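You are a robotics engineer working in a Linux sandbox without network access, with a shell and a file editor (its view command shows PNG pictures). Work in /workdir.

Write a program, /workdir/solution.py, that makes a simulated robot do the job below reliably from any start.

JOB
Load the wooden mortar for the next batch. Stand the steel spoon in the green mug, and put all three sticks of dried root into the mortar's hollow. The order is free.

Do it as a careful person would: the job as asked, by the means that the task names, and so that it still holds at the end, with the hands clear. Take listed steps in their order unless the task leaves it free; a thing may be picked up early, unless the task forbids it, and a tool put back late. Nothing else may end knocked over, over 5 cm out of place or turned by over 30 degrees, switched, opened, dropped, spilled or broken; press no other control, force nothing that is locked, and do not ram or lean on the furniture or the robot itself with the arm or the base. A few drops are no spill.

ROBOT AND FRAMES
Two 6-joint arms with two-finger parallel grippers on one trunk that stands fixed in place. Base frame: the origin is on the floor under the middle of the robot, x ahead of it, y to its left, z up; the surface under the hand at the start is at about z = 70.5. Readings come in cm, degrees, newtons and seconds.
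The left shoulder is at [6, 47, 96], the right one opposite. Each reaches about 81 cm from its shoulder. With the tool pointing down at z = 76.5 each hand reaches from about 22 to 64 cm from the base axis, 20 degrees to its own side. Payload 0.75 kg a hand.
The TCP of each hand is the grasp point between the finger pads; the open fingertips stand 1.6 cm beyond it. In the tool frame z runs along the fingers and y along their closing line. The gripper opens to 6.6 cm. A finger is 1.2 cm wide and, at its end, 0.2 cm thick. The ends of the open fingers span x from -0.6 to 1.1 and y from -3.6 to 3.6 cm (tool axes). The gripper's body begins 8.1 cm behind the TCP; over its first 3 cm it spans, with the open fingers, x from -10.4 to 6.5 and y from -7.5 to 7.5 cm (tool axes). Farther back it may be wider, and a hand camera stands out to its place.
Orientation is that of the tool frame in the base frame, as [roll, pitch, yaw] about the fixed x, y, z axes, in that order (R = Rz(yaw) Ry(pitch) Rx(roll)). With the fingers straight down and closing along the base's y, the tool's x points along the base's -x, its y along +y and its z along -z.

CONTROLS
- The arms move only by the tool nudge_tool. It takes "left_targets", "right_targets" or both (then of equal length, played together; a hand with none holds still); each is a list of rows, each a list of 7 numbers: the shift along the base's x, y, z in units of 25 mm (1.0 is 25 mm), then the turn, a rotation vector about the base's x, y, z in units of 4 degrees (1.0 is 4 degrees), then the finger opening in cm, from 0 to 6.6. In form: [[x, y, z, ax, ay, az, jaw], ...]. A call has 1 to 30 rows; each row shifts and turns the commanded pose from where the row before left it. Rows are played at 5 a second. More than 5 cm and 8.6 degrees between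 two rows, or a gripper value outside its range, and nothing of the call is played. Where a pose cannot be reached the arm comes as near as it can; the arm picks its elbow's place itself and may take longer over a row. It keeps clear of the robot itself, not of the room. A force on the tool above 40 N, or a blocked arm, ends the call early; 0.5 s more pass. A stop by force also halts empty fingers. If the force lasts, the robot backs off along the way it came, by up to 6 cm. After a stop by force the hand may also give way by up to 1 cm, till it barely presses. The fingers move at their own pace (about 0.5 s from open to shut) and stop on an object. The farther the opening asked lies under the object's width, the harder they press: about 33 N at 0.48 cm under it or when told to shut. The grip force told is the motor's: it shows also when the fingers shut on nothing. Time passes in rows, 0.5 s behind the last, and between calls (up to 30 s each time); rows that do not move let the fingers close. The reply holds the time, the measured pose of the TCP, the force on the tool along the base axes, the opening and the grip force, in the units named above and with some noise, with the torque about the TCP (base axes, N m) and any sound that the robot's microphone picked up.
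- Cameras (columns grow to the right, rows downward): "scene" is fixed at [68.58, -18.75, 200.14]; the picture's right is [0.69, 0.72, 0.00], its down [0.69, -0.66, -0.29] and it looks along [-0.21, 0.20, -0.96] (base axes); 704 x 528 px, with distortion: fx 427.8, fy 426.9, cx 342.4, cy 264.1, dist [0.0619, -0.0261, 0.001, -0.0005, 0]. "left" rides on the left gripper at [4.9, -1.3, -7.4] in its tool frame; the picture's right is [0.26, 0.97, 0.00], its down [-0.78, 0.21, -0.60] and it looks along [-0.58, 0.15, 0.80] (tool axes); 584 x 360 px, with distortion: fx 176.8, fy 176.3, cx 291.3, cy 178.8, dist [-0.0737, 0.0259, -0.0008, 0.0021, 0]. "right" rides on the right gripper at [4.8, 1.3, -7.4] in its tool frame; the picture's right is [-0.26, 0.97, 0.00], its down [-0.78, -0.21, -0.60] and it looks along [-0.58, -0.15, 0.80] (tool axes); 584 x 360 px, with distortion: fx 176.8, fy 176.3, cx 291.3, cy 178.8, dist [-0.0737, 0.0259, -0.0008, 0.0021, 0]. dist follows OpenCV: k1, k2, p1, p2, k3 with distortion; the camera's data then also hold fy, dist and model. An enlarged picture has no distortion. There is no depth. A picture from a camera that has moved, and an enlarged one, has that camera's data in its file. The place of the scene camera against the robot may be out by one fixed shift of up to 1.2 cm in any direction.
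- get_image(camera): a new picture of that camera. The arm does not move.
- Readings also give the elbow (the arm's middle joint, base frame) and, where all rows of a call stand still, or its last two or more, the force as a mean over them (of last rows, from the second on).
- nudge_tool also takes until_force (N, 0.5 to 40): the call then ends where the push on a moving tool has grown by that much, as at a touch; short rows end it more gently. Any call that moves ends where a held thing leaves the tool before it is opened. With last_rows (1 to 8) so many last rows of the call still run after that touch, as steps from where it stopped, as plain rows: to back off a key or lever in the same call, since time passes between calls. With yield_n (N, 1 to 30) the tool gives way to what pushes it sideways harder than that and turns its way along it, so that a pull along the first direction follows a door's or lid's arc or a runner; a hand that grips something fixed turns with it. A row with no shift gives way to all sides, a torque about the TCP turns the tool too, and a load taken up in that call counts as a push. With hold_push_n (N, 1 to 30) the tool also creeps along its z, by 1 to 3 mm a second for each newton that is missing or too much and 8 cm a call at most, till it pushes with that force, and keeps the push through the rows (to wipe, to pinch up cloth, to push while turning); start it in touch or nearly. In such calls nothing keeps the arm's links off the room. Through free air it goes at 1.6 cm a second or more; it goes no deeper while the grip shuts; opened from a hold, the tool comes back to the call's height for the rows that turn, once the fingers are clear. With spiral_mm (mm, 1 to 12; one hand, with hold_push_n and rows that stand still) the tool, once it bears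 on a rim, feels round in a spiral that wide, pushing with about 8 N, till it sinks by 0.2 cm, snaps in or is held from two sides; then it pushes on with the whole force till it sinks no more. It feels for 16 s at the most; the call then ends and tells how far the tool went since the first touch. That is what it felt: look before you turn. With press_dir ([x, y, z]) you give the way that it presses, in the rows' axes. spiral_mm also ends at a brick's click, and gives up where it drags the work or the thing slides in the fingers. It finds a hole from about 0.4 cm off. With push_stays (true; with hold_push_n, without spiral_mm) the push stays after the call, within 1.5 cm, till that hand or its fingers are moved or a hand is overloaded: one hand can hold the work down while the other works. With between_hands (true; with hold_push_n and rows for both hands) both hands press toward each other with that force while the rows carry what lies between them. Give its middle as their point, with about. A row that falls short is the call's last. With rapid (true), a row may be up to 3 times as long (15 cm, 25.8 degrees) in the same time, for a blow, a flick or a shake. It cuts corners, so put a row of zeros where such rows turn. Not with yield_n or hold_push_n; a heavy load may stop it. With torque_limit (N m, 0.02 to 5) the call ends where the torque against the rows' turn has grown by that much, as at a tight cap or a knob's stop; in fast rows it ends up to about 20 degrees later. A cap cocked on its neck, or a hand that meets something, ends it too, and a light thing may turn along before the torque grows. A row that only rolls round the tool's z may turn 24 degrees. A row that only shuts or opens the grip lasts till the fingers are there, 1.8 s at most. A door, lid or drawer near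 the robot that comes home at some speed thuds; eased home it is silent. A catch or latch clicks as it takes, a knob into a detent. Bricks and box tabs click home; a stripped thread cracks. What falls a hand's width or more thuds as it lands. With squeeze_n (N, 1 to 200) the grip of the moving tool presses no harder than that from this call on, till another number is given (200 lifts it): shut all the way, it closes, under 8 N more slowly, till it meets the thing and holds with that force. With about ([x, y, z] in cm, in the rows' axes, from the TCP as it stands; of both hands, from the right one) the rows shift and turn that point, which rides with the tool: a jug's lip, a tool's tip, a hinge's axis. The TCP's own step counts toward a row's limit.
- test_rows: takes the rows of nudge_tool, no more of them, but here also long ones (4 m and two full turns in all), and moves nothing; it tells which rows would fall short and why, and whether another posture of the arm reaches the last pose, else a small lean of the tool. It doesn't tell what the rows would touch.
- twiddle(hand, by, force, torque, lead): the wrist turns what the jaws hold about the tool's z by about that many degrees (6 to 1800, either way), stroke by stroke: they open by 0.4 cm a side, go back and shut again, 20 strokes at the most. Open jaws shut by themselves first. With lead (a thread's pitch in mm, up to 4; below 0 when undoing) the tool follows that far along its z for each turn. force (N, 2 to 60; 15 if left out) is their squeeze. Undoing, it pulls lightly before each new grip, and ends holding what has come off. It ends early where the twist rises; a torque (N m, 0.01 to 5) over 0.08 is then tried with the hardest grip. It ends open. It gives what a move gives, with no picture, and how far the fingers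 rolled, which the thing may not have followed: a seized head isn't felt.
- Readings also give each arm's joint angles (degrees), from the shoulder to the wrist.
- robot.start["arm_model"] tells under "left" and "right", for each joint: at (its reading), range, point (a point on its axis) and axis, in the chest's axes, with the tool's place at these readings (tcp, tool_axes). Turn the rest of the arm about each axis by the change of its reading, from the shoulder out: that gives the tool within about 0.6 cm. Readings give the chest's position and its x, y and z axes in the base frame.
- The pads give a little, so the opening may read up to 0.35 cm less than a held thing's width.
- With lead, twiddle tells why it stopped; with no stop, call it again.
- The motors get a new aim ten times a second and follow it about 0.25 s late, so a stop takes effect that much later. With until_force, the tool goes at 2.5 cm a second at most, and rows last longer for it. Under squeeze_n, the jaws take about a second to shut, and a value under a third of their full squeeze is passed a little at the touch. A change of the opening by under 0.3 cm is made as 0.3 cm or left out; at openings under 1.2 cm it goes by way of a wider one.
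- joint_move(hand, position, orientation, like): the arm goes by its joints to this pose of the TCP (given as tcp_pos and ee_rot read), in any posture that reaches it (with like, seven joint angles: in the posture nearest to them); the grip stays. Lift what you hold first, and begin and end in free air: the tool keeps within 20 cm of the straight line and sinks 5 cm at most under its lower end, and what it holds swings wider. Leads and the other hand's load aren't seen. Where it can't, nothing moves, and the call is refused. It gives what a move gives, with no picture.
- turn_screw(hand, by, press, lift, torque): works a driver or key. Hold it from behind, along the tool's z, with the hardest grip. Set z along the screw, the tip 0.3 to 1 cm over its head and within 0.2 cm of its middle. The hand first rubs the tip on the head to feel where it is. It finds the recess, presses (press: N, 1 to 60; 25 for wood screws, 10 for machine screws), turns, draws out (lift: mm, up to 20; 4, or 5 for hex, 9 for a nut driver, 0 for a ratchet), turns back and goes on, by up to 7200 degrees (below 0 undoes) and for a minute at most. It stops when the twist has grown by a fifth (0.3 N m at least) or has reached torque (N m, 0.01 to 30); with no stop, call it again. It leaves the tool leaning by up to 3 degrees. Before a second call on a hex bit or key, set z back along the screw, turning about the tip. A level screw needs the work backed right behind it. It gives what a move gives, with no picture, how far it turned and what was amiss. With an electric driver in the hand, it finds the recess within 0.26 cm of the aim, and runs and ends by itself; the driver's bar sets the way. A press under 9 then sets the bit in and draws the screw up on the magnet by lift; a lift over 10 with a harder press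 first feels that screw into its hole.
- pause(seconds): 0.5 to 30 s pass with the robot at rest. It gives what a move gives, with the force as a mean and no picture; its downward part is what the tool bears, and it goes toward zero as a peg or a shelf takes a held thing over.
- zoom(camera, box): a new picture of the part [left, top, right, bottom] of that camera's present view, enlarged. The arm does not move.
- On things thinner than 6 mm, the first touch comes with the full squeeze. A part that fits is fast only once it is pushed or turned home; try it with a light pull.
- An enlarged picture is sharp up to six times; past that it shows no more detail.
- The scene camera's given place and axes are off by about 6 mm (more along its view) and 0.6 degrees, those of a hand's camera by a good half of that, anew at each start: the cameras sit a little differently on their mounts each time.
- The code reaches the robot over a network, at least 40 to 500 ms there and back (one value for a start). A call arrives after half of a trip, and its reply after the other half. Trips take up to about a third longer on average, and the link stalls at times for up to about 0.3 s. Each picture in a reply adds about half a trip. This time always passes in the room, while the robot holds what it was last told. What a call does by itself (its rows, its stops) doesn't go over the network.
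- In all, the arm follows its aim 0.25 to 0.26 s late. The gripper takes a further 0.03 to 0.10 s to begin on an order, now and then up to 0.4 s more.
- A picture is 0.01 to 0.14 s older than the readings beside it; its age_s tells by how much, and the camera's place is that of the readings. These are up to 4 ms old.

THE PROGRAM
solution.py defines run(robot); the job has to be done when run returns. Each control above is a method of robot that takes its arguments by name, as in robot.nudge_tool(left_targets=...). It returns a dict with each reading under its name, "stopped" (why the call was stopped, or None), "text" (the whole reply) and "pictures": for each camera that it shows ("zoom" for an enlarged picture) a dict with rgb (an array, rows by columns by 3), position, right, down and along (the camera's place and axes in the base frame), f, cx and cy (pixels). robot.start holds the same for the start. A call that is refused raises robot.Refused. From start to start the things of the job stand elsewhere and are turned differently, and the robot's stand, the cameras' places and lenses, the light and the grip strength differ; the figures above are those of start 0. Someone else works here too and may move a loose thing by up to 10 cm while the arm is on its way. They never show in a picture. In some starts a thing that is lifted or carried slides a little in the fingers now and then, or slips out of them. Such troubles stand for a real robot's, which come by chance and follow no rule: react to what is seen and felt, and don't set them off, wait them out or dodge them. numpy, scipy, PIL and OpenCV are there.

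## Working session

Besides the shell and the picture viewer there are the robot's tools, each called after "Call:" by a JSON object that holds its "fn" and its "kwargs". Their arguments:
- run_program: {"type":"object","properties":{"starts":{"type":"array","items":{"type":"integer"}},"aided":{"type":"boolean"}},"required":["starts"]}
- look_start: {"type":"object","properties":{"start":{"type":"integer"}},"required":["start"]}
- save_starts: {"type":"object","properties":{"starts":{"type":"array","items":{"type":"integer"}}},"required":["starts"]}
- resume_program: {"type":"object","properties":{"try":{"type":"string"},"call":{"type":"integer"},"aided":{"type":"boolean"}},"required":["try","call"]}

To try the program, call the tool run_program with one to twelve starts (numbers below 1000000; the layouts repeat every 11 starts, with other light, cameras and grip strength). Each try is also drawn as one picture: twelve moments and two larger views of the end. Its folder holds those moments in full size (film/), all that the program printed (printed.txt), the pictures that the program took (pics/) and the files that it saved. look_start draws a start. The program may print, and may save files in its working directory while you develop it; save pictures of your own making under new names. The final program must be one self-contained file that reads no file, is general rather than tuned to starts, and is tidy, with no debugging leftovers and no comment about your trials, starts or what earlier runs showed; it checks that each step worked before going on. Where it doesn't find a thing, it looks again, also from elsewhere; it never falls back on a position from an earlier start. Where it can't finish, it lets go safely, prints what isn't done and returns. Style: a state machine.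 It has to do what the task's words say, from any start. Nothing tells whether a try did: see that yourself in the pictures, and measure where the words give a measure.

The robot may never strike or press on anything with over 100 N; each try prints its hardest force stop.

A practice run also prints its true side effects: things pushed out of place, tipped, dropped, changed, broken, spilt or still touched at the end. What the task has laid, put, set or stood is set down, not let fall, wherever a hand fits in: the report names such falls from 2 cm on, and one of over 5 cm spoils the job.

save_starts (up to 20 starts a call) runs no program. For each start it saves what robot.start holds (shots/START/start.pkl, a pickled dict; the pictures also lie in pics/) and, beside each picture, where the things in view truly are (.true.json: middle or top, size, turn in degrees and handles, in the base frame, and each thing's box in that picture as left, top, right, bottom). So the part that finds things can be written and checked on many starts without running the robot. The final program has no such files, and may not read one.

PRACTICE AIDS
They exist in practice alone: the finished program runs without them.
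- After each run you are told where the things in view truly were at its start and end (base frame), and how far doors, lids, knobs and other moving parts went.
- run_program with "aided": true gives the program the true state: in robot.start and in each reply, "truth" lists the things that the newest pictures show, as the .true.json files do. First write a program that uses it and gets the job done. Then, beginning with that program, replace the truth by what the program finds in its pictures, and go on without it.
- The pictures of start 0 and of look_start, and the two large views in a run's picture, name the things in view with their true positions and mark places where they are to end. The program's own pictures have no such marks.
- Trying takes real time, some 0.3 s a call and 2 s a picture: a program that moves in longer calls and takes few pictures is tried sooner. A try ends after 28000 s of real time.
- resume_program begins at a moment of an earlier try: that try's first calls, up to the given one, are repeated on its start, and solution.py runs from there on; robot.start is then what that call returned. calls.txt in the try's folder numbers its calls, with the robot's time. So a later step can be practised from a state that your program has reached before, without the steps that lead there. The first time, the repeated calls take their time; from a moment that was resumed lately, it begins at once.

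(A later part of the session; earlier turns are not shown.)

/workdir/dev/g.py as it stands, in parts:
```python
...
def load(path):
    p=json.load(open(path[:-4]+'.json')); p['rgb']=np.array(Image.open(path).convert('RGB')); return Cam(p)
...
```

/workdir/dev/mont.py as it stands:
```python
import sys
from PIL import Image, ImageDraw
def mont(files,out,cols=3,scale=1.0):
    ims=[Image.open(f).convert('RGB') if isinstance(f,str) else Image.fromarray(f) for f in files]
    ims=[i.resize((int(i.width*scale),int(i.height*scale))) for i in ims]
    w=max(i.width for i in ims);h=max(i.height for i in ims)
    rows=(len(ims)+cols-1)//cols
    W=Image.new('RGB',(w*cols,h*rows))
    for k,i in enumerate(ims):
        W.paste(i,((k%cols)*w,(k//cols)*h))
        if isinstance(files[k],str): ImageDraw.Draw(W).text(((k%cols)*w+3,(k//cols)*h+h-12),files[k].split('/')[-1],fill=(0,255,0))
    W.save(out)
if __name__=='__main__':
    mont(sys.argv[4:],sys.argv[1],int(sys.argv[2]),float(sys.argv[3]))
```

```bash
cd /workdir && python3 - <<'E'
import pickle
for s in range(34,40):
    c=pickle.load(open(f'runs/008_start{s}/log.pkl','rb'))
    last={}
    for n,(name,kw,r) in enumerate(c):
        for t in r.get('truth') or []:
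            k=t['name']; p=t.get('centre')
            if p is None: continue
            if k in last and max(abs(a-b) for a,b in zip(p,last[k]))>0.25 and (s!=34 or 'root' in k or 'stick' in k): print(s,n,k,last[k],p,t.get('yaw'))
            last[k]=p
print(c[0][2]['truth'][:3])
E
python3 - <<'E'
exec(open('/workdir/dev/rep.py').read())
ims=[]
for s in (34,35,36,38,39):
    c=pickle.load(open(f'/workdir/runs/008_start{s}/log.pkl','rb'))
    g=[(n,r['pictures'][kw['camera']]['rgb']) for n,(name,kw,r) in enumerate(c) if name=='get_image' and n>21][3:6]
    print(s,[n for n,_ in g]); ims+= [i for _,i in g]
rows=[np.hstack(ims[i:i+3]) for i in range(0,len(ims),3)]
cv2.imwrite('/workdir/v/a.png',np.vstack(rows[:4])[...,::-1])
E
```

```text
34 0 stick of dried root [37.6, 25.9, 71.6] [47.3, 28.2, 71.7] 61.0
34 0 stick of dried root [47.3, 28.2, 71.7] [39.3, 36.9, 71.6] -179.0
34 1 stick of dried root [39.3, 36.9, 71.6] [37.6, 25.9, 71.6] 129.0
34 1 stick of dried root [37.6, 25.9, 71.6] [47.3, 28.2, 71.7] 61.0
34 1 stick of dried root [47.3, 28.2, 71.7] [39.3, 36.9, 71.6] -179.0
34 2 stick of dried root [39.3, 36.9, 71.6] [37.6, 25.9, 71.6] 129.0
34 2 stick of dried root [37.6, 25.9, 71.6] [47.3, 28.2, 71.7] 61.0
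34 2 stick of dried root [47.3, 28.2, 71.7] [39.3, 36.9, 71.6] -179.0
34 3 stick of dried root [39.3, 36.9, 71.6] [37.6, 25.9, 71.6] 129.0
34 3 stick of dried root [37.6, 25.9, 71.6] [47.3, 28.2, 71.7] 61.0
34 3 stick of dried root [47.3, 28.2, 71.7] [39.3, 36.9, 71.6] -179.0
34 4 stick of dried root [39.3, 36.9, 71.6] [37.6, 25.9, 71.6] 129.0
34 4 stick of dried root [37.6, 25.9, 71.6] [47.3, 28.2, 71.7] 61.0
34 4 stick of dried root [47.3, 28.2, 71.7] [39.3, 36.9, 71.6] -179.0
34 5 stick of dried root [39.3, 36.9, 71.6] [37.6, 25.9, 71.6] 129.0
34 5 stick of dried root [37.6, 25.9, 71.6] [47.3, 28.2, 71.7] 61.0
34 5 stick of dried root [47.3, 28.2, 71.7] [39.3, 36.9, 71.6] -179.0
34 6 stick of dried root [39.3, 36.9, 71.6] [37.6, 25.9, 71.6] 129.0
34 6 stick of dried root [37.6, 25.9, 71.6] [47.3, 28.2, 71.7] 61.0
34 6 stick of dried root [47.3, 28.2, 71.7] [39.3, 36.9, 71.6] -179.0
34 7 stick of dried root [39.3, 36.9, 71.6] [37.6, 25.9, 71.6] 129.0
34 7 stick of dried root [37.6, 25.9, 71.6] [47.3, 28.2, 71.7] 61.0
34 7 stick of dried root [47.3, 28.2, 71.7] [39.3, 36.9, 71.6] -179.0
34 8 stick of dried root [39.3, 36.9, 71.6] [37.6, 25.9, 71.6] 129.0
34 8 stick of dried root [37.6, 25.9, 71.6] [47.3, 28.2, 71.7] 61.0
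34 8 stick of dried root [47.3, 28.2, 71.7] [39.3, 36.9, 71.6] -179.0
34 9 stick of dried root [39.3, 36.9, 71.6] [37.6, 25.9, 71.6] 129.0
34 9 stick of dried root [37.6, 25.9, 71.6] [47.3, 28.2, 71.7] 61.0
34 9 stick of dried root [47.3, 28.2, 71.7] [39.3, 36.9, 71.6] -179.0
34 10 stick of dried root [39.3, 36.9, 71.6] [37.6, 25.9, 71.6] 129.0
34 10 stick of dried root [37.6, 25.9, 71.6] [47.3, 28.2, 71.7] 61.0
34 10 stick of dried root [47.3, 28.2, 71.7] [39.3, 36.9, 71.6] -179.0
34 11 stick of dried root [39.3, 36.9, 71.6] [37.6, 25.9, 71.6] 129.0
34 11 stick of dried root [37.6, 25.9, 71.6] [47.3, 28.2, 71.7] 61.0
34 11 stick of dried root [47.3, 28.2, 71.7] [39.3, 36.9, 71.6] -179.0
34 12 stick of dried root [39.3, 36.9, 71.6] [37.6, 25.9, 71.6] 129.0
34 12 stick of dried root [37.6, 25.9, 71.6] [47.3, 28.2, 71.7] 61.0
34 12 stick of dried root [47.3, 28.2, 71.7] [39.3, 36.9, 71.6] -179.0
34 13 stick of dried root [39.3, 36.9, 71.6] [37.6, 25.9, 71.6] 129.0
34 13 stick of dried root [37.6, 25.9, 71.6] [47.3, 28.2, 71.7] 61.0
34 13 stick of dried root [47.3, 28.2, 71.7] [39.3, 36.9, 71.6] -179.0
34 14 stick of dried root [39.3, 36.9, 71.6] [37.6, 25.9, 71.6] 129.0
34 14 stick of dried root [37.6, 25.9, 71.6] [47.3, 28.2, 71.7] 61.0
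34 14 stick of dried root [47.3, 28.2, 71.7] [39.3, 36.9, 71.6] -179.0
34 15 stick of dried root [39.3, 36.9, 71.6] [37.6, 25.9, 71.6] 129.0
34 15 stick of dried root [37.6, 25.9, 71.6] [47.3, 28.2, 71.7] 61.0
34 15 stick of dried root [47.3, 28.2, 71.7] [39.3, 36.9, 71.6] -179.0
34 16 stick of dried root [39.3, 36.9, 71.6] [37.6, 25.9, 71.6] 129.0
34 16 stick of dried root [37.6, 25.9, 71.6] [47.3, 28.2, 71.7] 61.0
34 16 stick of dried root [47.3, 28.2, 71.7] [39.3, 36.9, 71.6] -179.0
34 17 stick of dried root [39.3, 36.9, 71.6] [37.6, 25.9, 71.6] 129.0
34 17 stick of dried root [37.6, 25.9, 71.6] [47.3, 28.2, 71.7] 61.0
34 17 stick of dried root [47.3, 28.2, 71.7] [39.3, 36.9, 71.6] -179.0
34 18 stick of dried root [39.3, 36.9, 71.6] [37.6, 25.9, 71.6] 129.0
34 18 stick of dried root [37.6, 25.9, 71.6] [47.3, 28.2, 71.7] 61.0
34 18 stick of dried root [47.3, 28.2, 71.7] [39.3, 36.9, 71.6] -179.0
34 19 stick of dried root [39.3, 36.9, 71.6] [37.6, 25.9, 71.6] 129.0
34 19 stick of dried root [37.6, 25.9, 71.6] [47.3, 28.2, 71.7] 61.0
34 19 stick of dried root [47.3, 28.2, 71.7] [39.3, 36.9, 71.6] -179.0
34 20 stick of dried root [39.3, 36.9, 71.6] [37.6, 25.9, 71.6] 129.0
34 20 stick of dried root [37.6, 25.9, 71.6] [47.3, 28.2, 71.7] 61.0
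34 20 stick of dried root [47.3, 28.2, 71.7] [39.3, 36.9, 71.6] -179.0
34 21 stick of dried root [39.3, 36.9, 71.6] [37.6, 25.9, 71.6] 129.0
34 21 stick of dried root [37.6, 25.9, 71.6] [47.3, 28.2, 71.7] 61.0
34 21 stick of dried root [47.3, 28.2, 71.7] [39.3, 36.9, 71.6] -179.0
34 22 stick of dried root [39.3, 36.9, 71.6] [37.6, 25.9, 71.6] 129.0
34 22 stick of dried root [37.6, 25.9, 71.6] [47.3, 28.2, 71.7] 61.0
34 22 stick of dried root [47.3, 28.2, 71.7] [39.3, 36.9, 71.6] -179.0
34 23 stick of dried root [39.3, 36.9, 71.6] [37.6, 25.9, 71.6] 129.0
34 23 stick of dried root [37.6, 25.9, 71.6] [47.3, 28.2, 71.7] 61.0
34 23 stick of dried root [47.3, 28.2, 71.7] [39.3, 36.9, 71.6] -179.0
34 24 stick of dried root [39.3, 36.9, 71.6] [37.6, 25.9, 71.6] 129.0
34 24 stick of dried root [37.6, 25.9, 71.6] [47.3, 28.2, 71.7] 61.0
34 24 stick of dried root [47.3, 28.2, 71.7] [39.3, 36.9, 71.6] -179.0
34 25 stick of dried root [39.3, 36.9, 71.6] [37.6, 25.9, 71.6] 129.0
34 25 stick of dried root [37.6, 25.9, 71.6] [47.3, 28.2, 71.7] 61.0
34 25 stick of dried root [47.3, 28.2, 71.7] [39.3, 36.9, 71.6] -179.0
34 26 stick of dried root [39.3, 36.9, 71.6] [37.6, 25.9, 71.6] 129.0
34 26 stick of dried root [37.6, 25.9, 71.6] [47.3, 28.2, 71.7] 61.0
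34 26 stick of dried root [47.3, 28.2, 71.7] [39.3, 36.9, 71.6] -179.0
34 27 stick of dried root [39.3, 36.9, 71.6] [37.6, 25.9, 71.6] 129.0
34 27 stick of dried root [37.6, 25.9, 71.6] [47.3, 28.2, 71.7] 61.0
34 27 stick of dried root [47.3, 28.2, 71.7] [39.3, 36.9, 71.6] -179.0
34 28 stick of dried root [39.3, 36.9, 71.6] [37.6, 25.9, 71.6] 129.0
34 28 stick of dried root [37.6, 25.9, 71.6] [47.3, 28.2, 71.7] 61.0
34 28 stick of dried root [47.3, 28.2, 71.7] [39.3, 36.9, 71.6] -179.0
34 29 stick of dried root [39.3, 36.9, 71.6] [37.6, 25.9, 71.6] 129.0
34 29 stick of dried root [37.6, 25.9, 71.6] [47.3, 28.2, 71.7] 61.0
34 29 stick of dried root [47.3, 28.2, 71.7] [39.3, 36.9, 71.6] -179.0
34 30 stick of dried root [39.3, 36.9, 71.6] [37.6, 25.9, 71.6] 129.0
34 30 stick of dried root [37.6, 25.9, 71.6] [47.3, 28.2, 71.7] 61.0
34 30 stick of dried root [47.3, 28.2, 71.7] [39.3, 36.9, 71.6] -179.0
34 31 stick of dried root [39.3, 36.9, 71.6] [37.6, 25.9, 71.6] 129.0
34 31 stick of dried root [37.6, 25.9, 71.6] [47.3, 28.2, 71.7] 61.0
34 31 stick of dried root [47.3, 28.2, 71.7] [39.3, 36.9, 71.6] -179.0
34 32 stick of dried root [39.3, 36.9, 71.6] [37.6, 25.9, 71.6] 129.0
34 32 stick of dried root [37.6, 25.9, 71.6] [47.3, 28.2, 71.7] 61.0
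34 32 stick of dried root [47.3, 28.2, 71.7] [39.3, 36.9, 71.6] -179.0
34 33 stick of dried root [39.3, 36.9, 71.6] [37.6, 25.9, 71.6] 129.0
34 33 stick of dried root [37.6, 25.9, 71.6] [47.3, 28.2, 71.7] 61.0
34 33 stick of dried root [47.3, 28.2, 71.7] [39.3, 36.9, 71.6] -179.0
34 34 stick of dried root [39.3, 36.9, 71.6] [37.6, 25.9, 71.6] 129.0
34 34 stick of dried root [37.6, 25.9, 71.6] [47.3, 28.2, 71.7] 61.0
34 34 stick of dried root [47.3, 28.2, 71.7] [39.3, 36.9, 71.6] -179.0
34 35 stick of dried root [39.3, 36.9, 71.6] [37.6, 25.9, 71.6] 129.0
34 35 stick of dried root [37.6, 25.9, 71.6] [47.3, 28.2, 71.7] 61.0
34 35 stick of dried root [47.3, 28.2, 71.7] [39.3, 36.9, 71.6] -179.0
34 36 stick of dried root [39.3, 36.9, 71.6] [37.6, 25.9, 71.6] 129.0
34 36 stick of dried root [37.6, 25.9, 71.6] [47.3, 28.2, 71.7] 61.0
34 36 stick of dried root [47.3, 28.2, 71.7] [39.3, 36.9, 71.6] -179.0
34 37 stick of dried root [39.3, 36.9, 71.6] [37.6, 25.9, 71.6] 129.0
34 37 stick of dried root [37.6, 25.9, 71.6] [47.3, 28.2, 71.7] 61.0
34 37 stick of dried root [47.3, 28.2, 71.7] [39.3, 36.9, 71.6] -179.0
34 38 stick of dried root [39.3, 36.9, 71.6] [37.6, 25.9, 71.6] 129.0
34 38 stick of dried root [37.6, 25.9, 71.6] [47.3, 28.2, 71.7] 61.0
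34 38 stick of dried root [47.3, 28.2, 71.7] [39.3, 36.9, 71.6] -179.0
34 39 stick of dried root [39.3, 36.9, 71.6] [37.6, 25.9, 71.6] 129.0
34 39 stick of dried root [37.6, 25.9, 71.6] [47.3, 28.2, 71.7] 61.0
34 39 stick of dried root [47.3, 28.2, 71.7] [39.3, 36.9, 71.6] -179.0
34 40 stick of dried root [39.3, 36.9, 71.6] [37.6, 25.9, 71.6] 129.0
34 40 stick of dried root [37.6, 25.9, 71.6] [47.3, 28.2, 71.7] 61.0
34 40 stick of dried root [47.3, 28.2, 71.7] [39.3, 36.9, 71.6] -179.0
34 41 stick of dried root [39.3, 36.9, 71.6] [37.6, 25.9, 71.6] 129.0
34 41 stick of dried root [37.6, 25.9, 71.6] [47.3, 28.2, 71.7] 61.0
34 41 stick of dried root [47.3, 28.2, 71.7] [39.3, 36.9, 71.6] -179.0
34 42 stick of dried root [39.3, 36.9, 71.6] [37.6, 25.9, 71.6] 129.0
34 42 stick of dried root [37.6, 25.9, 71.6] [47.3, 28.2, 71.7] 61.0
34 42 stick of dried root [47.3, 28.2, 71.7] [39.3, 36.9, 71.6] -179.0
34 43 stick of dried root [39.3, 36.9, 71.6] [37.6, 25.9, 71.6] 129.0
34 43 stick of dried root [37.6, 25.9, 71.6] [47.3, 28.2, 71.7] 61.0
34 43 stick of dried root [47.3, 28.2, 71.7] [39.3, 36.9, 71.6] -179.0
34 44 stick of dried root [39.3, 36.9, 71.6] [37.6, 25.9, 71.6] 129.0
34 44 stick of dried root [37.6, 25.9, 71.6] [47.3, 28.2, 71.7] 61.0
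34 44 stick of dried root [47.3, 28.2, 71.7] [39.3, 36.9, 71.6] -179.0
34 45 stick of dried root [39.3, 36.9, 71.6] [37.6, 25.9, 71.6] 129.0
34 45 stick of dried root [37.6, 25.9, 71.6] [47.3, 28.2, 71.7] 61.0
34 45 stick of dried root [47.3, 28.2, 71.7] [39.3, 36.9, 71.6] -179.0
34 46 stick of dried root [39.3, 36.9, 71.6] [37.4, 23.0, 71.6] 129.0
34 46 stick of dried root [37.4, 23.0, 71.6] [47.3, 28.2, 71.7] 61.0
34 46 stick of dried root [47.3, 28.2, 71.7] [39.3, 36.9, 71.6] -179.0
34 47 stick of dried root [39.3, 36.9, 71.6] [37.2, 19.8, 71.6] 128.0
34 47 stick of dried root [37.2, 19.8, 71.6] [47.3, 28.2, 71.7] 61.0
34 47 stick of dried root [47.3, 28.2, 71.7] [39.3, 36.9, 71.6] -179.0
34 48 stick of dried root [39.3, 36.9, 71.6] [37.2, 19.8, 71.6] 128.0
34 48 stick of dried root [37.2, 19.8, 71.6] [47.3, 28.2, 71.7] 61.0
34 48 stick of dried root [47.3, 28.2, 71.7] [39.3, 36.9, 71.6] -179.0
34 49 stick of dried root [39.3, 36.9, 71.6] [37.2, 19.8, 71.6] 128.0
34 49 stick of dried root [37.2, 19.8, 71.6] [47.3, 28.2, 71.7] 61.0
34 49 stick of dried root [47.3, 28.2, 71.7] [39.3, 36.9, 71.6] -179.0
34 50 stick of dried root [39.3, 36.9, 71.6] [37.2, 19.8, 71.6] 128.0
34 50 stick of dried root [37.2, 19.8, 71.6] [47.3, 28.2, 71.7] 61.0
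34 50 stick of dried root [47.3, 28.2, 71.7] [39.3, 36.9, 71.6] -179.0
34 51 stick of dried root [39.3, 36.9, 71.6] [37.2, 19.8, 71.6] 128.0
34 51 stick of dried root [37.2, 19.8, 71.6] [47.3, 28.2, 71.7] 61.0
34 51 stick of dried root [47.3, 28.2, 71.7] [39.3, 36.9, 71.6] -179.0
34 52 stick of dried root [39.3, 36.9, 71.6] [37.2, 19.8, 71.6] 128.0
34 52 stick of dried root [37.2, 19.8, 71.6] [47.3, 28.2, 71.7] 61.0
34 52 stick of dried root [47.3, 28.2, 71.7] [39.3, 36.8, 71.6] -179.0
34 53 stick of dried root [39.3, 36.8, 71.6] [37.2, 19.8, 71.6] 128.0
34 53 stick of dried root [37.2, 19.8, 71.6] [47.3, 28.2, 71.7] 61.0
34 53 stick of dried root [47.3, 28.2, 71.7] [39.3, 36.8, 71.6] -179.0
34 54 stick of dried root [39.3, 36.8, 71.6] [37.2, 19.8, 71.6] 128.0
34 54 stick of dried root [37.2, 19.8, 71.6] [47.3, 28.2, 71.7] 61.0
34 54 stick of dried root [47.3, 28.2, 71.7] [39.3, 36.8, 71.6] -179.0
34 55 stick of dried root [39.3, 36.8, 71.6] [37.2, 19.8, 71.6] 128.0
34 55 stick of dried root [37.2, 19.8, 71.6] [47.3, 28.2, 71.7] 61.0
34 55 stick of dried root [47.3, 28.2, 71.7] [39.2, 36.9, 75.4] -179.0
34 56 stick of dried root [39.2, 36.9, 75.4] [37.2, 19.8, 71.6] 128.0
34 56 stick of dried root [37.2, 19.8, 71.6] [47.3, 28.2, 71.7] 61.0
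34 56 stick of dried root [47.3, 28.2, 71.7] [39.3, 0.3, 89.4] -133.0
34 57 stick of dried root [39.3, 0.3, 89.4] [37.2, 19.8, 71.6] 128.0
34 57 stick of dried root [37.2, 19.8, 71.6] [47.3, 28.2, 71.7] 61.0
34 57 stick of dried root [47.3, 28.2, 71.7] [39.3, 0.3, 89.3] -133.0
34 58 stick of dried root [39.3, 0.3, 89.3] [37.2, 19.8, 71.6] 128.0
34 58 stick of dried root [37.2, 19.8, 71.6] [47.3, 28.2, 71.7] 61.0
34 58 stick of dried root [47.3, 28.2, 71.7] [29.1, -11.7, 87.8] -133.0
34 59 stick of dried root [29.1, -11.7, 87.8] [37.2, 19.8, 71.6] 128.0
34 59 stick of dried root [37.2, 19.8, 71.6] [47.3, 28.2, 71.7] 61.0
34 59 stick of dried root [47.3, 28.2, 71.7] [29.0, -11.5, 85.7] -133.0
34 60 stick of dried root [29.0, -11.5, 85.7] [37.2, 19.8, 71.6] 128.0
34 60 stick of dried root [37.2, 19.8, 71.6] [47.3, 28.2, 71.7] 61.0
34 60 stick of dried root [47.3, 28.2, 71.7] [29.1, -11.7, 84.2] -133.0
34 61 stick of dried root [29.1, -11.7, 84.2] [37.2, 19.8, 71.6] 128.0
34 61 stick of dried root [37.2, 19.8, 71.6] [47.3, 28.2, 71.7] 61.0
34 61 stick of dried root [47.3, 28.2, 71.7] [29.1, -11.7, 84.2] -133.0
34 62 stick of dried root [29.1, -11.7, 84.2] [37.2, 19.8, 71.6] 128.0
34 62 stick of dried root [37.2, 19.8, 71.6] [47.3, 28.2, 71.7] 61.0
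34 62 stick of dried root [47.3, 28.2, 71.7] [29.1, -11.7, 84.1] -133.0
34 63 stick of dried root [29.1, -11.7, 84.1] [37.2, 19.8, 71.6] 128.0
34 63 stick of dried root [37.2, 19.8, 71.6] [47.3, 28.2, 71.7] 61.0
34 63 stick of dried root [47.3, 28.2, 71.7] [29.1, -11.7, 84.1] -133.0
34 64 stick of dried root [29.1, -11.7, 84.1] [37.2, 19.8, 71.6] 128.0
34 64 stick of dried root [37.2, 19.8, 71.6] [47.3, 28.2, 71.7] 61.0
34 64 stick of dried root [47.3, 28.2, 71.7] [29.1, -11.7, 84.1] -133.0
34 65 stick of dried root [29.1, -11.7, 84.1] [37.2, 19.8, 71.6] 128.0
34 65 stick of dried root [37.2, 19.8, 71.6] [47.3, 28.2, 71.7] 61.0
34 65 stick of dried root [47.3, 28.2, 71.7] [29.1, -11.7, 84.1] -133.0
34 66 stick of dried root [29.1, -11.7, 84.1] [37.2, 19.8, 71.6] 128.0
34 66 stick of dried root [37.2, 19.8, 71.6] [47.3, 28.2, 71.7] 61.0
34 66 stick of dried root [47.3, 28.2, 71.7] [29.1, -11.7, 84.1] -133.0
34 67 stick of dried root [29.1, -11.7, 84.1] [37.2, 19.8, 71.6] 128.0
34 67 stick of dried root [37.2, 19.8, 71.6] [47.3, 28.2, 71.7] 61.0
34 67 stick of dried root [47.3, 28.2, 71.7] [29.1, -11.7, 84.1] -133.0
34 68 stick of dried root [29.1, -11.7, 84.1] [37.2, 19.8, 71.6] 128.0
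34 68 stick of dried root [37.2, 19.8, 71.6] [47.3, 28.2, 71.7] 61.0
34 68 stick of dried root [47.3, 28.2, 71.7] [29.1, -11.7, 84.1] -133.0
34 69 stick of dried root [29.1, -11.7, 84.1] [37.2, 19.8, 71.6] 128.0
34 69 stick of dried root [37.2, 19.8, 71.6] [47.3, 28.2, 71.7] 61.0
34 69 stick of dried root [47.3, 28.2, 71.7] [29.1, -11.7, 84.1] -133.0
34 70 stick of dried root [29.1, -11.7, 84.1] [37.2, 19.8, 71.6] 128.0
34 70 stick of dried root [37.2, 19.8, 71.6] [47.3, 28.2, 71.7] 61.0
34 70 stick of dried root [47.3, 28.2, 71.7] [29.1, -11.7, 84.1] -133.0
34 71 stick of dried root [29.1, -11.7, 84.1] [37.2, 19.8, 71.6] 128.0
34 71 stick of dried root [37.2, 19.8, 71.6] [47.3, 28.2, 71.7] 61.0
34 71 stick of dried root [47.3, 28.2, 71.7] [29.1, -11.7, 84.1] -133.0
< truncated lines 216-1159 >
...[39.1, 14.6, 71.6] -53.0
38 85 stick of dried root [39.1, 14.6, 71.6] [50.2, 14.1, 71.7] 89.0
38 85 stick of dried root [50.2, 14.1, 71.7] [38.8, -21.5, 76.1] -144.0
38 86 stick of dried root [38.8, -21.5, 76.1] [39.1, 14.6, 71.6] -53.0
38 86 stick of dried root [39.1, 14.6, 71.6] [50.2, 14.1, 71.7] 89.0
38 86 stick of dried root [50.2, 14.1, 71.7] [38.8, -21.5, 76.1] -144.0
38 87 stick of dried root [38.8, -21.5, 76.1] [39.1, 14.6, 71.6] -53.0
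38 87 stick of dried root [39.1, 14.6, 71.6] [50.2, 14.1, 71.7] 89.0
38 87 stick of dried root [50.2, 14.1, 71.7] [38.8, -21.5, 76.1] -144.0
38 88 stick of dried root [38.8, -21.5, 76.1] [39.1, 14.6, 71.6] -53.0
38 88 stick of dried root [39.1, 14.6, 71.6] [50.2, 14.1, 71.7] 89.0
38 88 stick of dried root [50.2, 14.1, 71.7] [38.8, -21.5, 76.1] -144.0
38 89 stick of dried root [38.8, -21.5, 76.1] [39.1, 14.6, 71.6] -53.0
38 89 stick of dried root [39.1, 14.6, 71.6] [50.2, 14.1, 71.7] 89.0
38 89 stick of dried root [50.2, 14.1, 71.7] [38.8, -21.5, 76.1] -144.0
38 90 stick of dried root [38.8, -21.5, 76.1] [39.1, 14.6, 71.6] -53.0
38 90 stick of dried root [39.1, 14.6, 71.6] [50.2, 14.1, 71.7] 89.0
38 90 stick of dried root [50.2, 14.1, 71.7] [38.8, -21.5, 76.1] -144.0
38 91 stick of dried root [38.8, -21.5, 76.1] [39.1, 14.6, 71.6] -53.0
38 91 stick of dried root [39.1, 14.6, 71.6] [50.2, 14.1, 71.7] 89.0
38 91 stick of dried root [50.2, 14.1, 71.7] [38.8, -21.5, 76.1] -144.0
38 92 stick of dried root [38.8, -21.5, 76.1] [39.1, 14.6, 71.6] -53.0
38 92 stick of dried root [39.1, 14.6, 71.6] [50.2, 14.1, 71.7] 89.0
38 92 stick of dried root [50.2, 14.1, 71.7] [38.8, -21.5, 76.1] -144.0
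38 93 stick of dried root [38.8, -21.5, 76.1] [39.1, 14.6, 71.6] -53.0
38 93 stick of dried root [39.1, 14.6, 71.6] [50.2, 14.1, 71.7] 89.0
38 93 stick of dried root [50.2, 14.1, 71.7] [38.8, -21.5, 76.1] -144.0
38 94 stick of dried root [38.8, -21.5, 76.1] [39.1, 14.6, 71.6] -53.0
38 94 stick of dried root [39.1, 14.6, 71.6] [50.2, 14.1, 71.7] 89.0
38 94 stick of dried root [50.2, 14.1, 71.7] [38.8, -21.5, 76.1] -144.0
38 95 stick of dried root [38.8, -21.5, 76.1] [39.1, 14.6, 71.6] -53.0
38 95 stick of dried root [39.1, 14.6, 71.6] [50.1, 14.1, 71.7] 88.0
38 95 stick of dried root [50.1, 14.1, 71.7] [38.8, -21.5, 76.1] -144.0
38 96 stick of dried root [38.8, -21.5, 76.1] [39.1, 14.6, 71.6] -53.0
38 96 stick of dried root [39.1, 14.6, 71.6] [50.1, 14.1, 71.7] 88.0
38 96 stick of dried root [50.1, 14.1, 71.7] [38.8, -21.5, 76.1] -144.0
38 97 stick of dried root [38.8, -21.5, 76.1] [39.1, 14.6, 71.6] -53.0
38 97 stick of dried root [39.1, 14.6, 71.6] [49.9, 14.2, 74.9] 87.0
38 97 stick of dried root [49.9, 14.2, 74.9] [38.8, -21.5, 76.1] -144.0
39 0 stick of dried root [36.6, 14.0, 71.6] [47.0, 14.0, 71.7] -90.0
39 0 stick of dried root [47.0, 14.0, 71.7] [35.7, 33.7, 71.6] 78.0
39 1 stick of dried root [35.7, 33.7, 71.6] [36.6, 14.0, 71.6] -10.0
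39 1 stick of dried root [36.6, 14.0, 71.6] [47.0, 14.0, 71.7] -90.0
39 1 stick of dried root [47.0, 14.0, 71.7] [35.7, 33.7, 71.6] 78.0
39 2 stick of dried root [35.7, 33.7, 71.6] [36.6, 14.0, 71.6] -10.0
39 2 stick of dried root [36.6, 14.0, 71.6] [47.0, 14.0, 71.7] -90.0
39 2 stick of dried root [47.0, 14.0, 71.7] [35.7, 33.7, 71.6] 78.0
39 3 stick of dried root [35.7, 33.7, 71.6] [36.6, 14.0, 71.6] -10.0
39 3 stick of dried root [36.6, 14.0, 71.6] [47.0, 14.0, 71.7] -90.0
39 3 stick of dried root [47.0, 14.0, 71.7] [35.7, 33.7, 71.6] 78.0
39 4 stick of dried root [35.7, 33.7, 71.6] [36.6, 14.0, 71.6] -10.0
39 4 stick of dried root [36.6, 14.0, 71.6] [47.0, 14.0, 71.7] -90.0
39 4 stick of dried root [47.0, 14.0, 71.7] [35.7, 33.7, 71.6] 78.0
39 5 stick of dried root [35.7, 33.7, 71.6] [36.6, 14.0, 71.6] -10.0
39 5 stick of dried root [36.6, 14.0, 71.6] [47.0, 14.0, 71.7] -90.0
39 5 stick of dried root [47.0, 14.0, 71.7] [35.7, 33.7, 71.6] 78.0
39 6 stick of dried root [35.7, 33.7, 71.6] [36.6, 14.0, 71.6] -10.0
39 6 stick of dried root [36.6, 14.0, 71.6] [47.0, 14.0, 71.7] -90.0
39 6 stick of dried root [47.0, 14.0, 71.7] [35.7, 33.7, 71.6] 78.0
39 7 stick of dried root [35.7, 33.7, 71.6] [36.6, 14.0, 71.6] -10.0
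39 7 stick of dried root [36.6, 14.0, 71.6] [47.0, 14.0, 71.7] -90.0
39 7 stick of dried root [47.0, 14.0, 71.7] [35.7, 33.7, 71.6] 78.0
39 8 stick of dried root [35.7, 33.7, 71.6] [36.6, 14.0, 71.6] -10.0
39 8 stick of dried root [36.6, 14.0, 71.6] [47.0, 14.0, 71.7] -90.0
39 8 stick of dried root [47.0, 14.0, 71.7] [35.7, 33.7, 71.6] 78.0
39 9 stick of dried root [35.7, 33.7, 71.6] [36.6, 14.0, 71.6] -10.0
39 9 stick of dried root [36.6, 14.0, 71.6] [47.0, 14.0, 71.7] -90.0
39 9 stick of dried root [47.0, 14.0, 71.7] [35.7, 33.7, 71.6] 78.0
39 10 stick of dried root [35.7, 33.7, 71.6] [36.6, 14.0, 71.6] -10.0
39 10 stick of dried root [36.6, 14.0, 71.6] [47.0, 14.0, 71.7] -90.0
39 10 stick of dried root [47.0, 14.0, 71.7] [35.7, 33.7, 71.6] 78.0
39 11 stick of dried root [35.7, 33.7, 71.6] [36.6, 14.0, 71.6] -10.0
39 11 stick of dried root [36.6, 14.0, 71.6] [47.0, 14.0, 71.7] -90.0
39 11 stick of dried root [47.0, 14.0, 71.7] [35.7, 33.7, 71.6] 78.0
39 12 stick of dried root [35.7, 33.7, 71.6] [36.6, 14.0, 71.6] -10.0
39 12 stick of dried root [36.6, 14.0, 71.6] [47.0, 14.0, 71.7] -90.0
39 12 stick of dried root [47.0, 14.0, 71.7] [35.7, 33.7, 71.6] 78.0
39 13 stick of dried root [35.7, 33.7, 71.6] [36.6, 14.0, 71.6] -10.0
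39 13 stick of dried root [36.6, 14.0, 71.6] [47.0, 14.0, 71.7] -90.0
39 13 stick of dried root [47.0, 14.0, 71.7] [35.7, 33.7, 71.6] 78.0
39 14 stick of dried root [35.7, 33.7, 71.6] [36.6, 14.0, 71.6] -10.0
39 14 stick of dried root [36.6, 14.0, 71.6] [47.0, 14.0, 71.7] -90.0
39 14 stick of dried root [47.0, 14.0, 71.7] [35.7, 33.7, 71.6] 78.0
39 15 stick of dried root [35.7, 33.7, 71.6] [36.6, 14.0, 71.6] -10.0
39 15 stick of dried root [36.6, 14.0, 71.6] [47.0, 14.0, 71.7] -90.0
39 15 stick of dried root [47.0, 14.0, 71.7] [35.7, 33.7, 71.6] 78.0
39 16 stick of dried root [35.7, 33.7, 71.6] [36.6, 14.0, 71.6] -10.0
39 16 stick of dried root [36.6, 14.0, 71.6] [47.0, 14.0, 71.7] -90.0
39 16 stick of dried root [47.0, 14.0, 71.7] [35.7, 33.7, 71.6] 78.0
39 17 stick of dried root [35.7, 33.7, 71.6] [36.6, 14.0, 71.6] -10.0
39 17 stick of dried root [36.6, 14.0, 71.6] [47.0, 14.0, 71.7] -90.0
39 17 stick of dried root [47.0, 14.0, 71.7] [35.7, 33.7, 71.6] 78.0
39 18 stick of dried root [35.7, 33.7, 71.6] [36.6, 14.0, 71.6] -10.0
39 18 stick of dried root [36.6, 14.0, 71.6] [47.0, 14.0, 71.7] -90.0
39 18 stick of dried root [47.0, 14.0, 71.7] [35.7, 33.7, 71.6] 78.0
39 19 stick of dried root [35.7, 33.7, 71.6] [36.6, 14.0, 71.6] -10.0
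39 19 stick of dried root [36.6, 14.0, 71.6] [47.0, 14.0, 71.7] -90.0
39 19 stick of dried root [47.0, 14.0, 71.7] [35.7, 33.7, 71.6] 78.0
39 20 stick of dried root [35.7, 33.7, 71.6] [36.6, 14.0, 71.6] -10.0
39 20 stick of dried root [36.6, 14.0, 71.6] [47.0, 14.0, 71.7] -90.0
39 20 stick of dried root [47.0, 14.0, 71.7] [35.7, 33.7, 71.6] 78.0
39 21 stick of dried root [35.7, 33.7, 71.6] [36.6, 14.0, 71.6] -10.0
39 21 stick of dried root [36.6, 14.0, 71.6] [47.0, 14.0, 71.7] -90.0
39 21 stick of dried root [47.0, 14.0, 71.7] [35.7, 33.7, 71.6] 78.0
39 22 stick of dried root [35.7, 33.7, 71.6] [36.6, 14.0, 71.6] -10.0
39 22 stick of dried root [36.6, 14.0, 71.6] [47.0, 14.0, 71.7] -90.0
39 22 stick of dried root [47.0, 14.0, 71.7] [35.7, 33.7, 71.6] 78.0
39 23 stick of dried root [35.7, 33.7, 71.6] [36.6, 14.0, 71.6] -10.0
39 23 stick of dried root [36.6, 14.0, 71.6] [47.0, 14.0, 71.7] -90.0
39 23 stick of dried root [47.0, 14.0, 71.7] [35.7, 33.7, 71.6] 78.0
39 24 stick of dried root [35.7, 33.7, 71.6] [36.6, 14.0, 71.6] -10.0
39 24 stick of dried root [36.6, 14.0, 71.6] [47.0, 14.0, 71.7] -90.0
39 24 stick of dried root [47.0, 14.0, 71.7] [35.7, 33.7, 71.6] 78.0
39 25 stick of dried root [35.7, 33.7, 71.6] [36.6, 14.0, 71.6] -10.0
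39 25 stick of dried root [36.6, 14.0, 71.6] [47.0, 14.0, 71.7] -90.0
39 25 stick of dried root [47.0, 14.0, 71.7] [35.7, 33.7, 71.6] 78.0
39 26 stick of dried root [35.7, 33.7, 71.6] [36.6, 14.0, 71.6] -10.0
39 26 stick of dried root [36.6, 14.0, 71.6] [47.0, 14.0, 71.7] -90.0
39 26 stick of dried root [47.0, 14.0, 71.7] [35.7, 33.7, 71.6] 78.0
39 27 stick of dried root [35.7, 33.7, 71.6] [36.6, 14.0, 71.6] -10.0
39 27 stick of dried root [36.6, 14.0, 71.6] [47.0, 14.0, 71.7] -90.0
39 27 stick of dried root [47.0, 14.0, 71.7] [35.7, 33.7, 71.6] 78.0
39 28 stick of dried root [35.7, 33.7, 71.6] [36.6, 14.0, 71.6] -10.0
39 28 stick of dried root [36.6, 14.0, 71.6] [47.0, 14.0, 71.7] -90.0
39 28 stick of dried root [47.0, 14.0, 71.7] [35.7, 33.7, 71.6] 78.0
39 29 steel spoon [53.7, -18.8, 83.8] [54.0, -18.8, 83.9] -86.0
39 29 stick of dried root [35.7, 33.7, 71.6] [36.6, 14.0, 71.6] -10.0
39 29 stick of dried root [36.6, 14.0, 71.6] [47.0, 14.0, 71.7] -90.0
39 29 stick of dried root [47.0, 14.0, 71.7] [35.7, 33.7, 71.6] 78.0
39 30 stick of dried root [35.7, 33.7, 71.6] [36.6, 14.0, 71.6] -10.0
39 30 stick of dried root [36.6, 14.0, 71.6] [47.0, 14.0, 71.7] -90.0
39 30 stick of dried root [47.0, 14.0, 71.7] [35.7, 33.7, 71.6] 78.0
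39 31 steel spoon [54.0, -18.8, 83.9] [54.2, -18.5, 88.4] -85.0
39 31 stick of dried root [35.7, 33.7, 71.6] [36.6, 14.0, 71.6] -10.0
39 31 stick of dried root [36.6, 14.0, 71.6] [47.0, 14.0, 71.7] -90.0
39 31 stick of dried root [47.0, 14.0, 71.7] [35.7, 33.7, 71.6] 78.0
39 32 steel spoon [54.2, -18.5, 88.4] [38.0, -46.4, 84.2] -94.0
39 32 stick of dried root [35.7, 33.7, 71.6] [36.6, 14.0, 71.6] -10.0
39 32 stick of dried root [36.6, 14.0, 71.6] [47.0, 14.0, 71.7] -90.0
39 32 stick of dried root [47.0, 14.0, 71.7] [35.7, 33.7, 71.6] 78.0
39 33 stick of dried root [35.7, 33.7, 71.6] [36.6, 14.0, 71.6] -10.0
39 33 stick of dried root [36.6, 14.0, 71.6] [47.0, 14.0, 71.7] -90.0
39 33 stick of dried root [47.0, 14.0, 71.7] [35.7, 33.7, 71.6] 78.0
39 34 steel spoon [38.0, -46.4, 84.2] [43.5, -35.9, 90.7] -89.0
39 34 stick of dried root [35.7, 33.7, 71.6] [36.6, 14.0, 71.6] -10.0
39 34 stick of dried root [36.6, 14.0, 71.6] [47.0, 14.0, 71.7] -90.0
39 34 stick of dried root [47.0, 14.0, 71.7] [35.7, 33.7, 71.6] 78.0
39 35 stick of dried root [35.7, 33.7, 71.6] [36.6, 14.0, 71.6] -10.0
39 35 stick of dried root [36.6, 14.0, 71.6] [47.0, 14.0, 71.7] -90.0
39 35 stick of dried root [47.0, 14.0, 71.7] [35.7, 33.7, 71.6] 78.0
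39 36 steel spoon [43.5, -35.9, 90.7] [43.4, -35.5, 86.6] -89.0
39 36 stick of dried root [35.7, 33.7, 71.6] [36.6, 14.0, 71.6] -10.0
39 36 stick of dried root [36.6, 14.0, 71.6] [47.0, 14.0, 71.7] -90.0
39 36 stick of dried root [47.0, 14.0, 71.7] [35.7, 33.7, 71.6] 78.0
39 37 steel spoon [43.4, -35.5, 86.6] [43.4, -35.6, 82.4] -90.0
39 37 stick of dried root [35.7, 33.7, 71.6] [36.6, 14.0, 71.6] -10.0
39 37 stick of dried root [36.6, 14.0, 71.6] [47.0, 14.0, 71.7] -90.0
39 37 stick of dried root [47.0, 14.0, 71.7] [35.7, 33.7, 71.6] 78.0
39 38 steel spoon [43.4, -35.6, 82.4] [43.4, -35.6, 80.4] -89.0
39 38 stick of dried root [35.7, 33.7, 71.6] [36.6, 14.0, 71.6] -10.0
39 38 stick of dried root [36.6, 14.0, 71.6] [47.0, 14.0, 71.7] -90.0
39 38 stick of dried root [47.0, 14.0, 71.7] [35.7, 33.7, 71.6] 78.0
39 39 stick of dried root [35.7, 33.7, 71.6] [36.6, 14.0, 71.6] -10.0
39 39 stick of dried root [36.6, 14.0, 71.6] [47.0, 14.0, 71.7] -90.0
39 39 stick of dried root [47.0, 14.0, 71.7] [35.7, 33.7, 71.6] 78.0
39 40 steel spoon [43.5, -35.6, 80.4] [43.3, -35.1, 78.8] -86.0
39 40 stick of dried root [35.7, 33.7, 71.6] [36.6, 14.0, 71.6] -10.0
39 40 stick of dried root [36.6, 14.0, 71.6] [47.0, 14.0, 71.7] -90.0
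39 40 stick of dried root [47.0, 14.0, 71.7] [35.7, 33.7, 71.6] 78.0
39 41 stick of dried root [35.7, 33.7, 71.6] [36.6, 14.0, 71.6] -10.0
39 41 stick of dried root [36.6, 14.0, 71.6] [47.0, 14.0, 71.7] -90.0
39 41 stick of dried root [47.0, 14.0, 71.7] [35.7, 33.7, 71.6] 78.0
39 42 stick of dried root [35.7, 33.7, 71.6] [36.6, 14.0, 71.6] -10.0
39 42 stick of dried root [36.6, 14.0, 71.6] [47.0, 14.0, 71.7] -90.0
39 42 stick of dried root [47.0, 14.0, 71.7] [35.7, 33.7, 71.6] 78.0
39 43 stick of dried root [35.7, 33.7, 71.6] [36.6, 14.0, 71.6] -10.0
39 43 stick of dried root [36.6, 14.0, 71.6] [47.0, 14.0, 71.7] -90.0
39 43 stick of dried root [47.0, 14.0, 71.7] [35.7, 33.7, 71.6] 78.0
39 44 stick of dried root [35.7, 33.7, 71.6] [36.6, 14.0, 71.6] -10.0
39 44 stick of dried root [36.6, 14.0, 71.6] [47.0, 14.0, 71.7] -90.0
39 44 stick of dried root [47.0, 14.0, 71.7] [35.7, 33.7, 71.6] 78.0
39 45 stick of dried root [35.7, 33.7, 71.6] [36.6, 14.0, 71.6] -10.0
39 45 stick of dried root [36.6, 14.0, 71.6] [47.0, 14.0, 71.7] -90.0
39 45 stick of dried root [47.0, 14.0, 71.7] [35.7, 33.7, 71.6] 78.0
39 46 stick of dried root [35.7, 33.7, 71.6] [36.6, 14.0, 71.6] -10.0
39 46 stick of dried root [36.6, 14.0, 71.6] [47.0, 14.0, 71.7] -90.0
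39 46 stick of dried root [47.0, 14.0, 71.7] [35.7, 33.7, 71.6] 78.0
39 47 stick of dried root [35.7, 33.7, 71.6] [36.6, 14.0, 71.6] -10.0
39 47 stick of dried root [36.6, 14.0, 71.6] [47.0, 14.0, 71.7] -90.0
39 47 stick of dried root [47.0, 14.0, 71.7] [35.7, 33.7, 71.6] 78.0
39 48 stick of dried root [35.7, 33.7, 71.6] [36.6, 14.0, 71.6] -10.0
39 48 stick of dried root [36.6, 14.0, 71.6] [47.0, 14.0, 71.7] -90.0
39 48 stick of dried root [47.0, 14.0, 71.7] [35.7, 33.7, 71.6] 78.0
39 49 stick of dried root [35.7, 33.7, 71.6] [36.6, 14.0, 71.6] -10.0
39 49 stick of dried root [36.6, 14.0, 71.6] [47.0, 14.0, 71.7] -90.0
39 49 stick of dried root [47.0, 14.0, 71.7] [35.7, 33.7, 71.6] 78.0
39 50 stick of dried root [35.7, 33.7, 71.6] [36.6, 14.0, 71.6] -10.0
39 50 stick of dried root [36.6, 14.0, 71.6] [47.0, 14.0, 71.7] -90.0
39 50 stick of dried root [47.0, 14.0, 71.7] [35.7, 33.7, 71.6] 78.0
39 51 stick of dried root [35.7, 33.7, 71.6] [36.6, 14.0, 71.6] -10.0
39 51 stick of dried root [36.6, 14.0, 71.6] [47.0, 14.0, 71.7] -90.0
39 51 stick of dried root [47.0, 14.0, 71.7] [35.8, 33.6, 71.7] 78.0
39 52 stick of dried root [35.8, 33.6, 71.7] [36.6, 14.0, 71.6] -10.0
39 52 stick of dried root [36.6, 14.0, 71.6] [47.0, 14.0, 71.7] -90.0
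39 52 stick of dried root [47.0, 14.0, 71.7] [35.8, 33.6, 71.7] 78.0
39 53 stick of dried root [35.8, 33.6, 71.7] [36.6, 14.0, 71.6] -10.0
39 53 stick of dried root [36.6, 14.0, 71.6] [47.0, 14.0, 71.7] -90.0
39 53 stick of dried root [47.0, 14.0, 71.7] [35.7, 33.6, 75.6] 78.0
[{'name': 'steel spoon', 'centre': [53.7, -18.8, 83.8], 'size': [18.9, 3.9, 1.8], 'yaw': -85.0, 'tilt': 17, 'foot_top_z': [82.4, 85.3], 'handles': [[53.5, -16.2, 83.8]]}, {'name': 'mug', 'centre': [45.0, -37.6, 75.2], 'size': [11.6, 7.8, 9.5], 'yaw': 7.0, 'tilt': 0, 'foot_top_z': [70.5, 80.0], 'handles': [[50.3, -36.9, 76.0]]}, {'name': 'phone stand', 'centre': [95.2, 63.9, 89.5], 'size': [13.8, 13.8, 38.0], 'yaw': 139.0, 'tilt': 0, 'foot_top_z': [70.5, 108.5]}]
34 [33, 36, 40]
35 [33, 36, 40]
36 [34, 36, 40]
38 [33, 36, 40]
39 [33, 35, 39]
```

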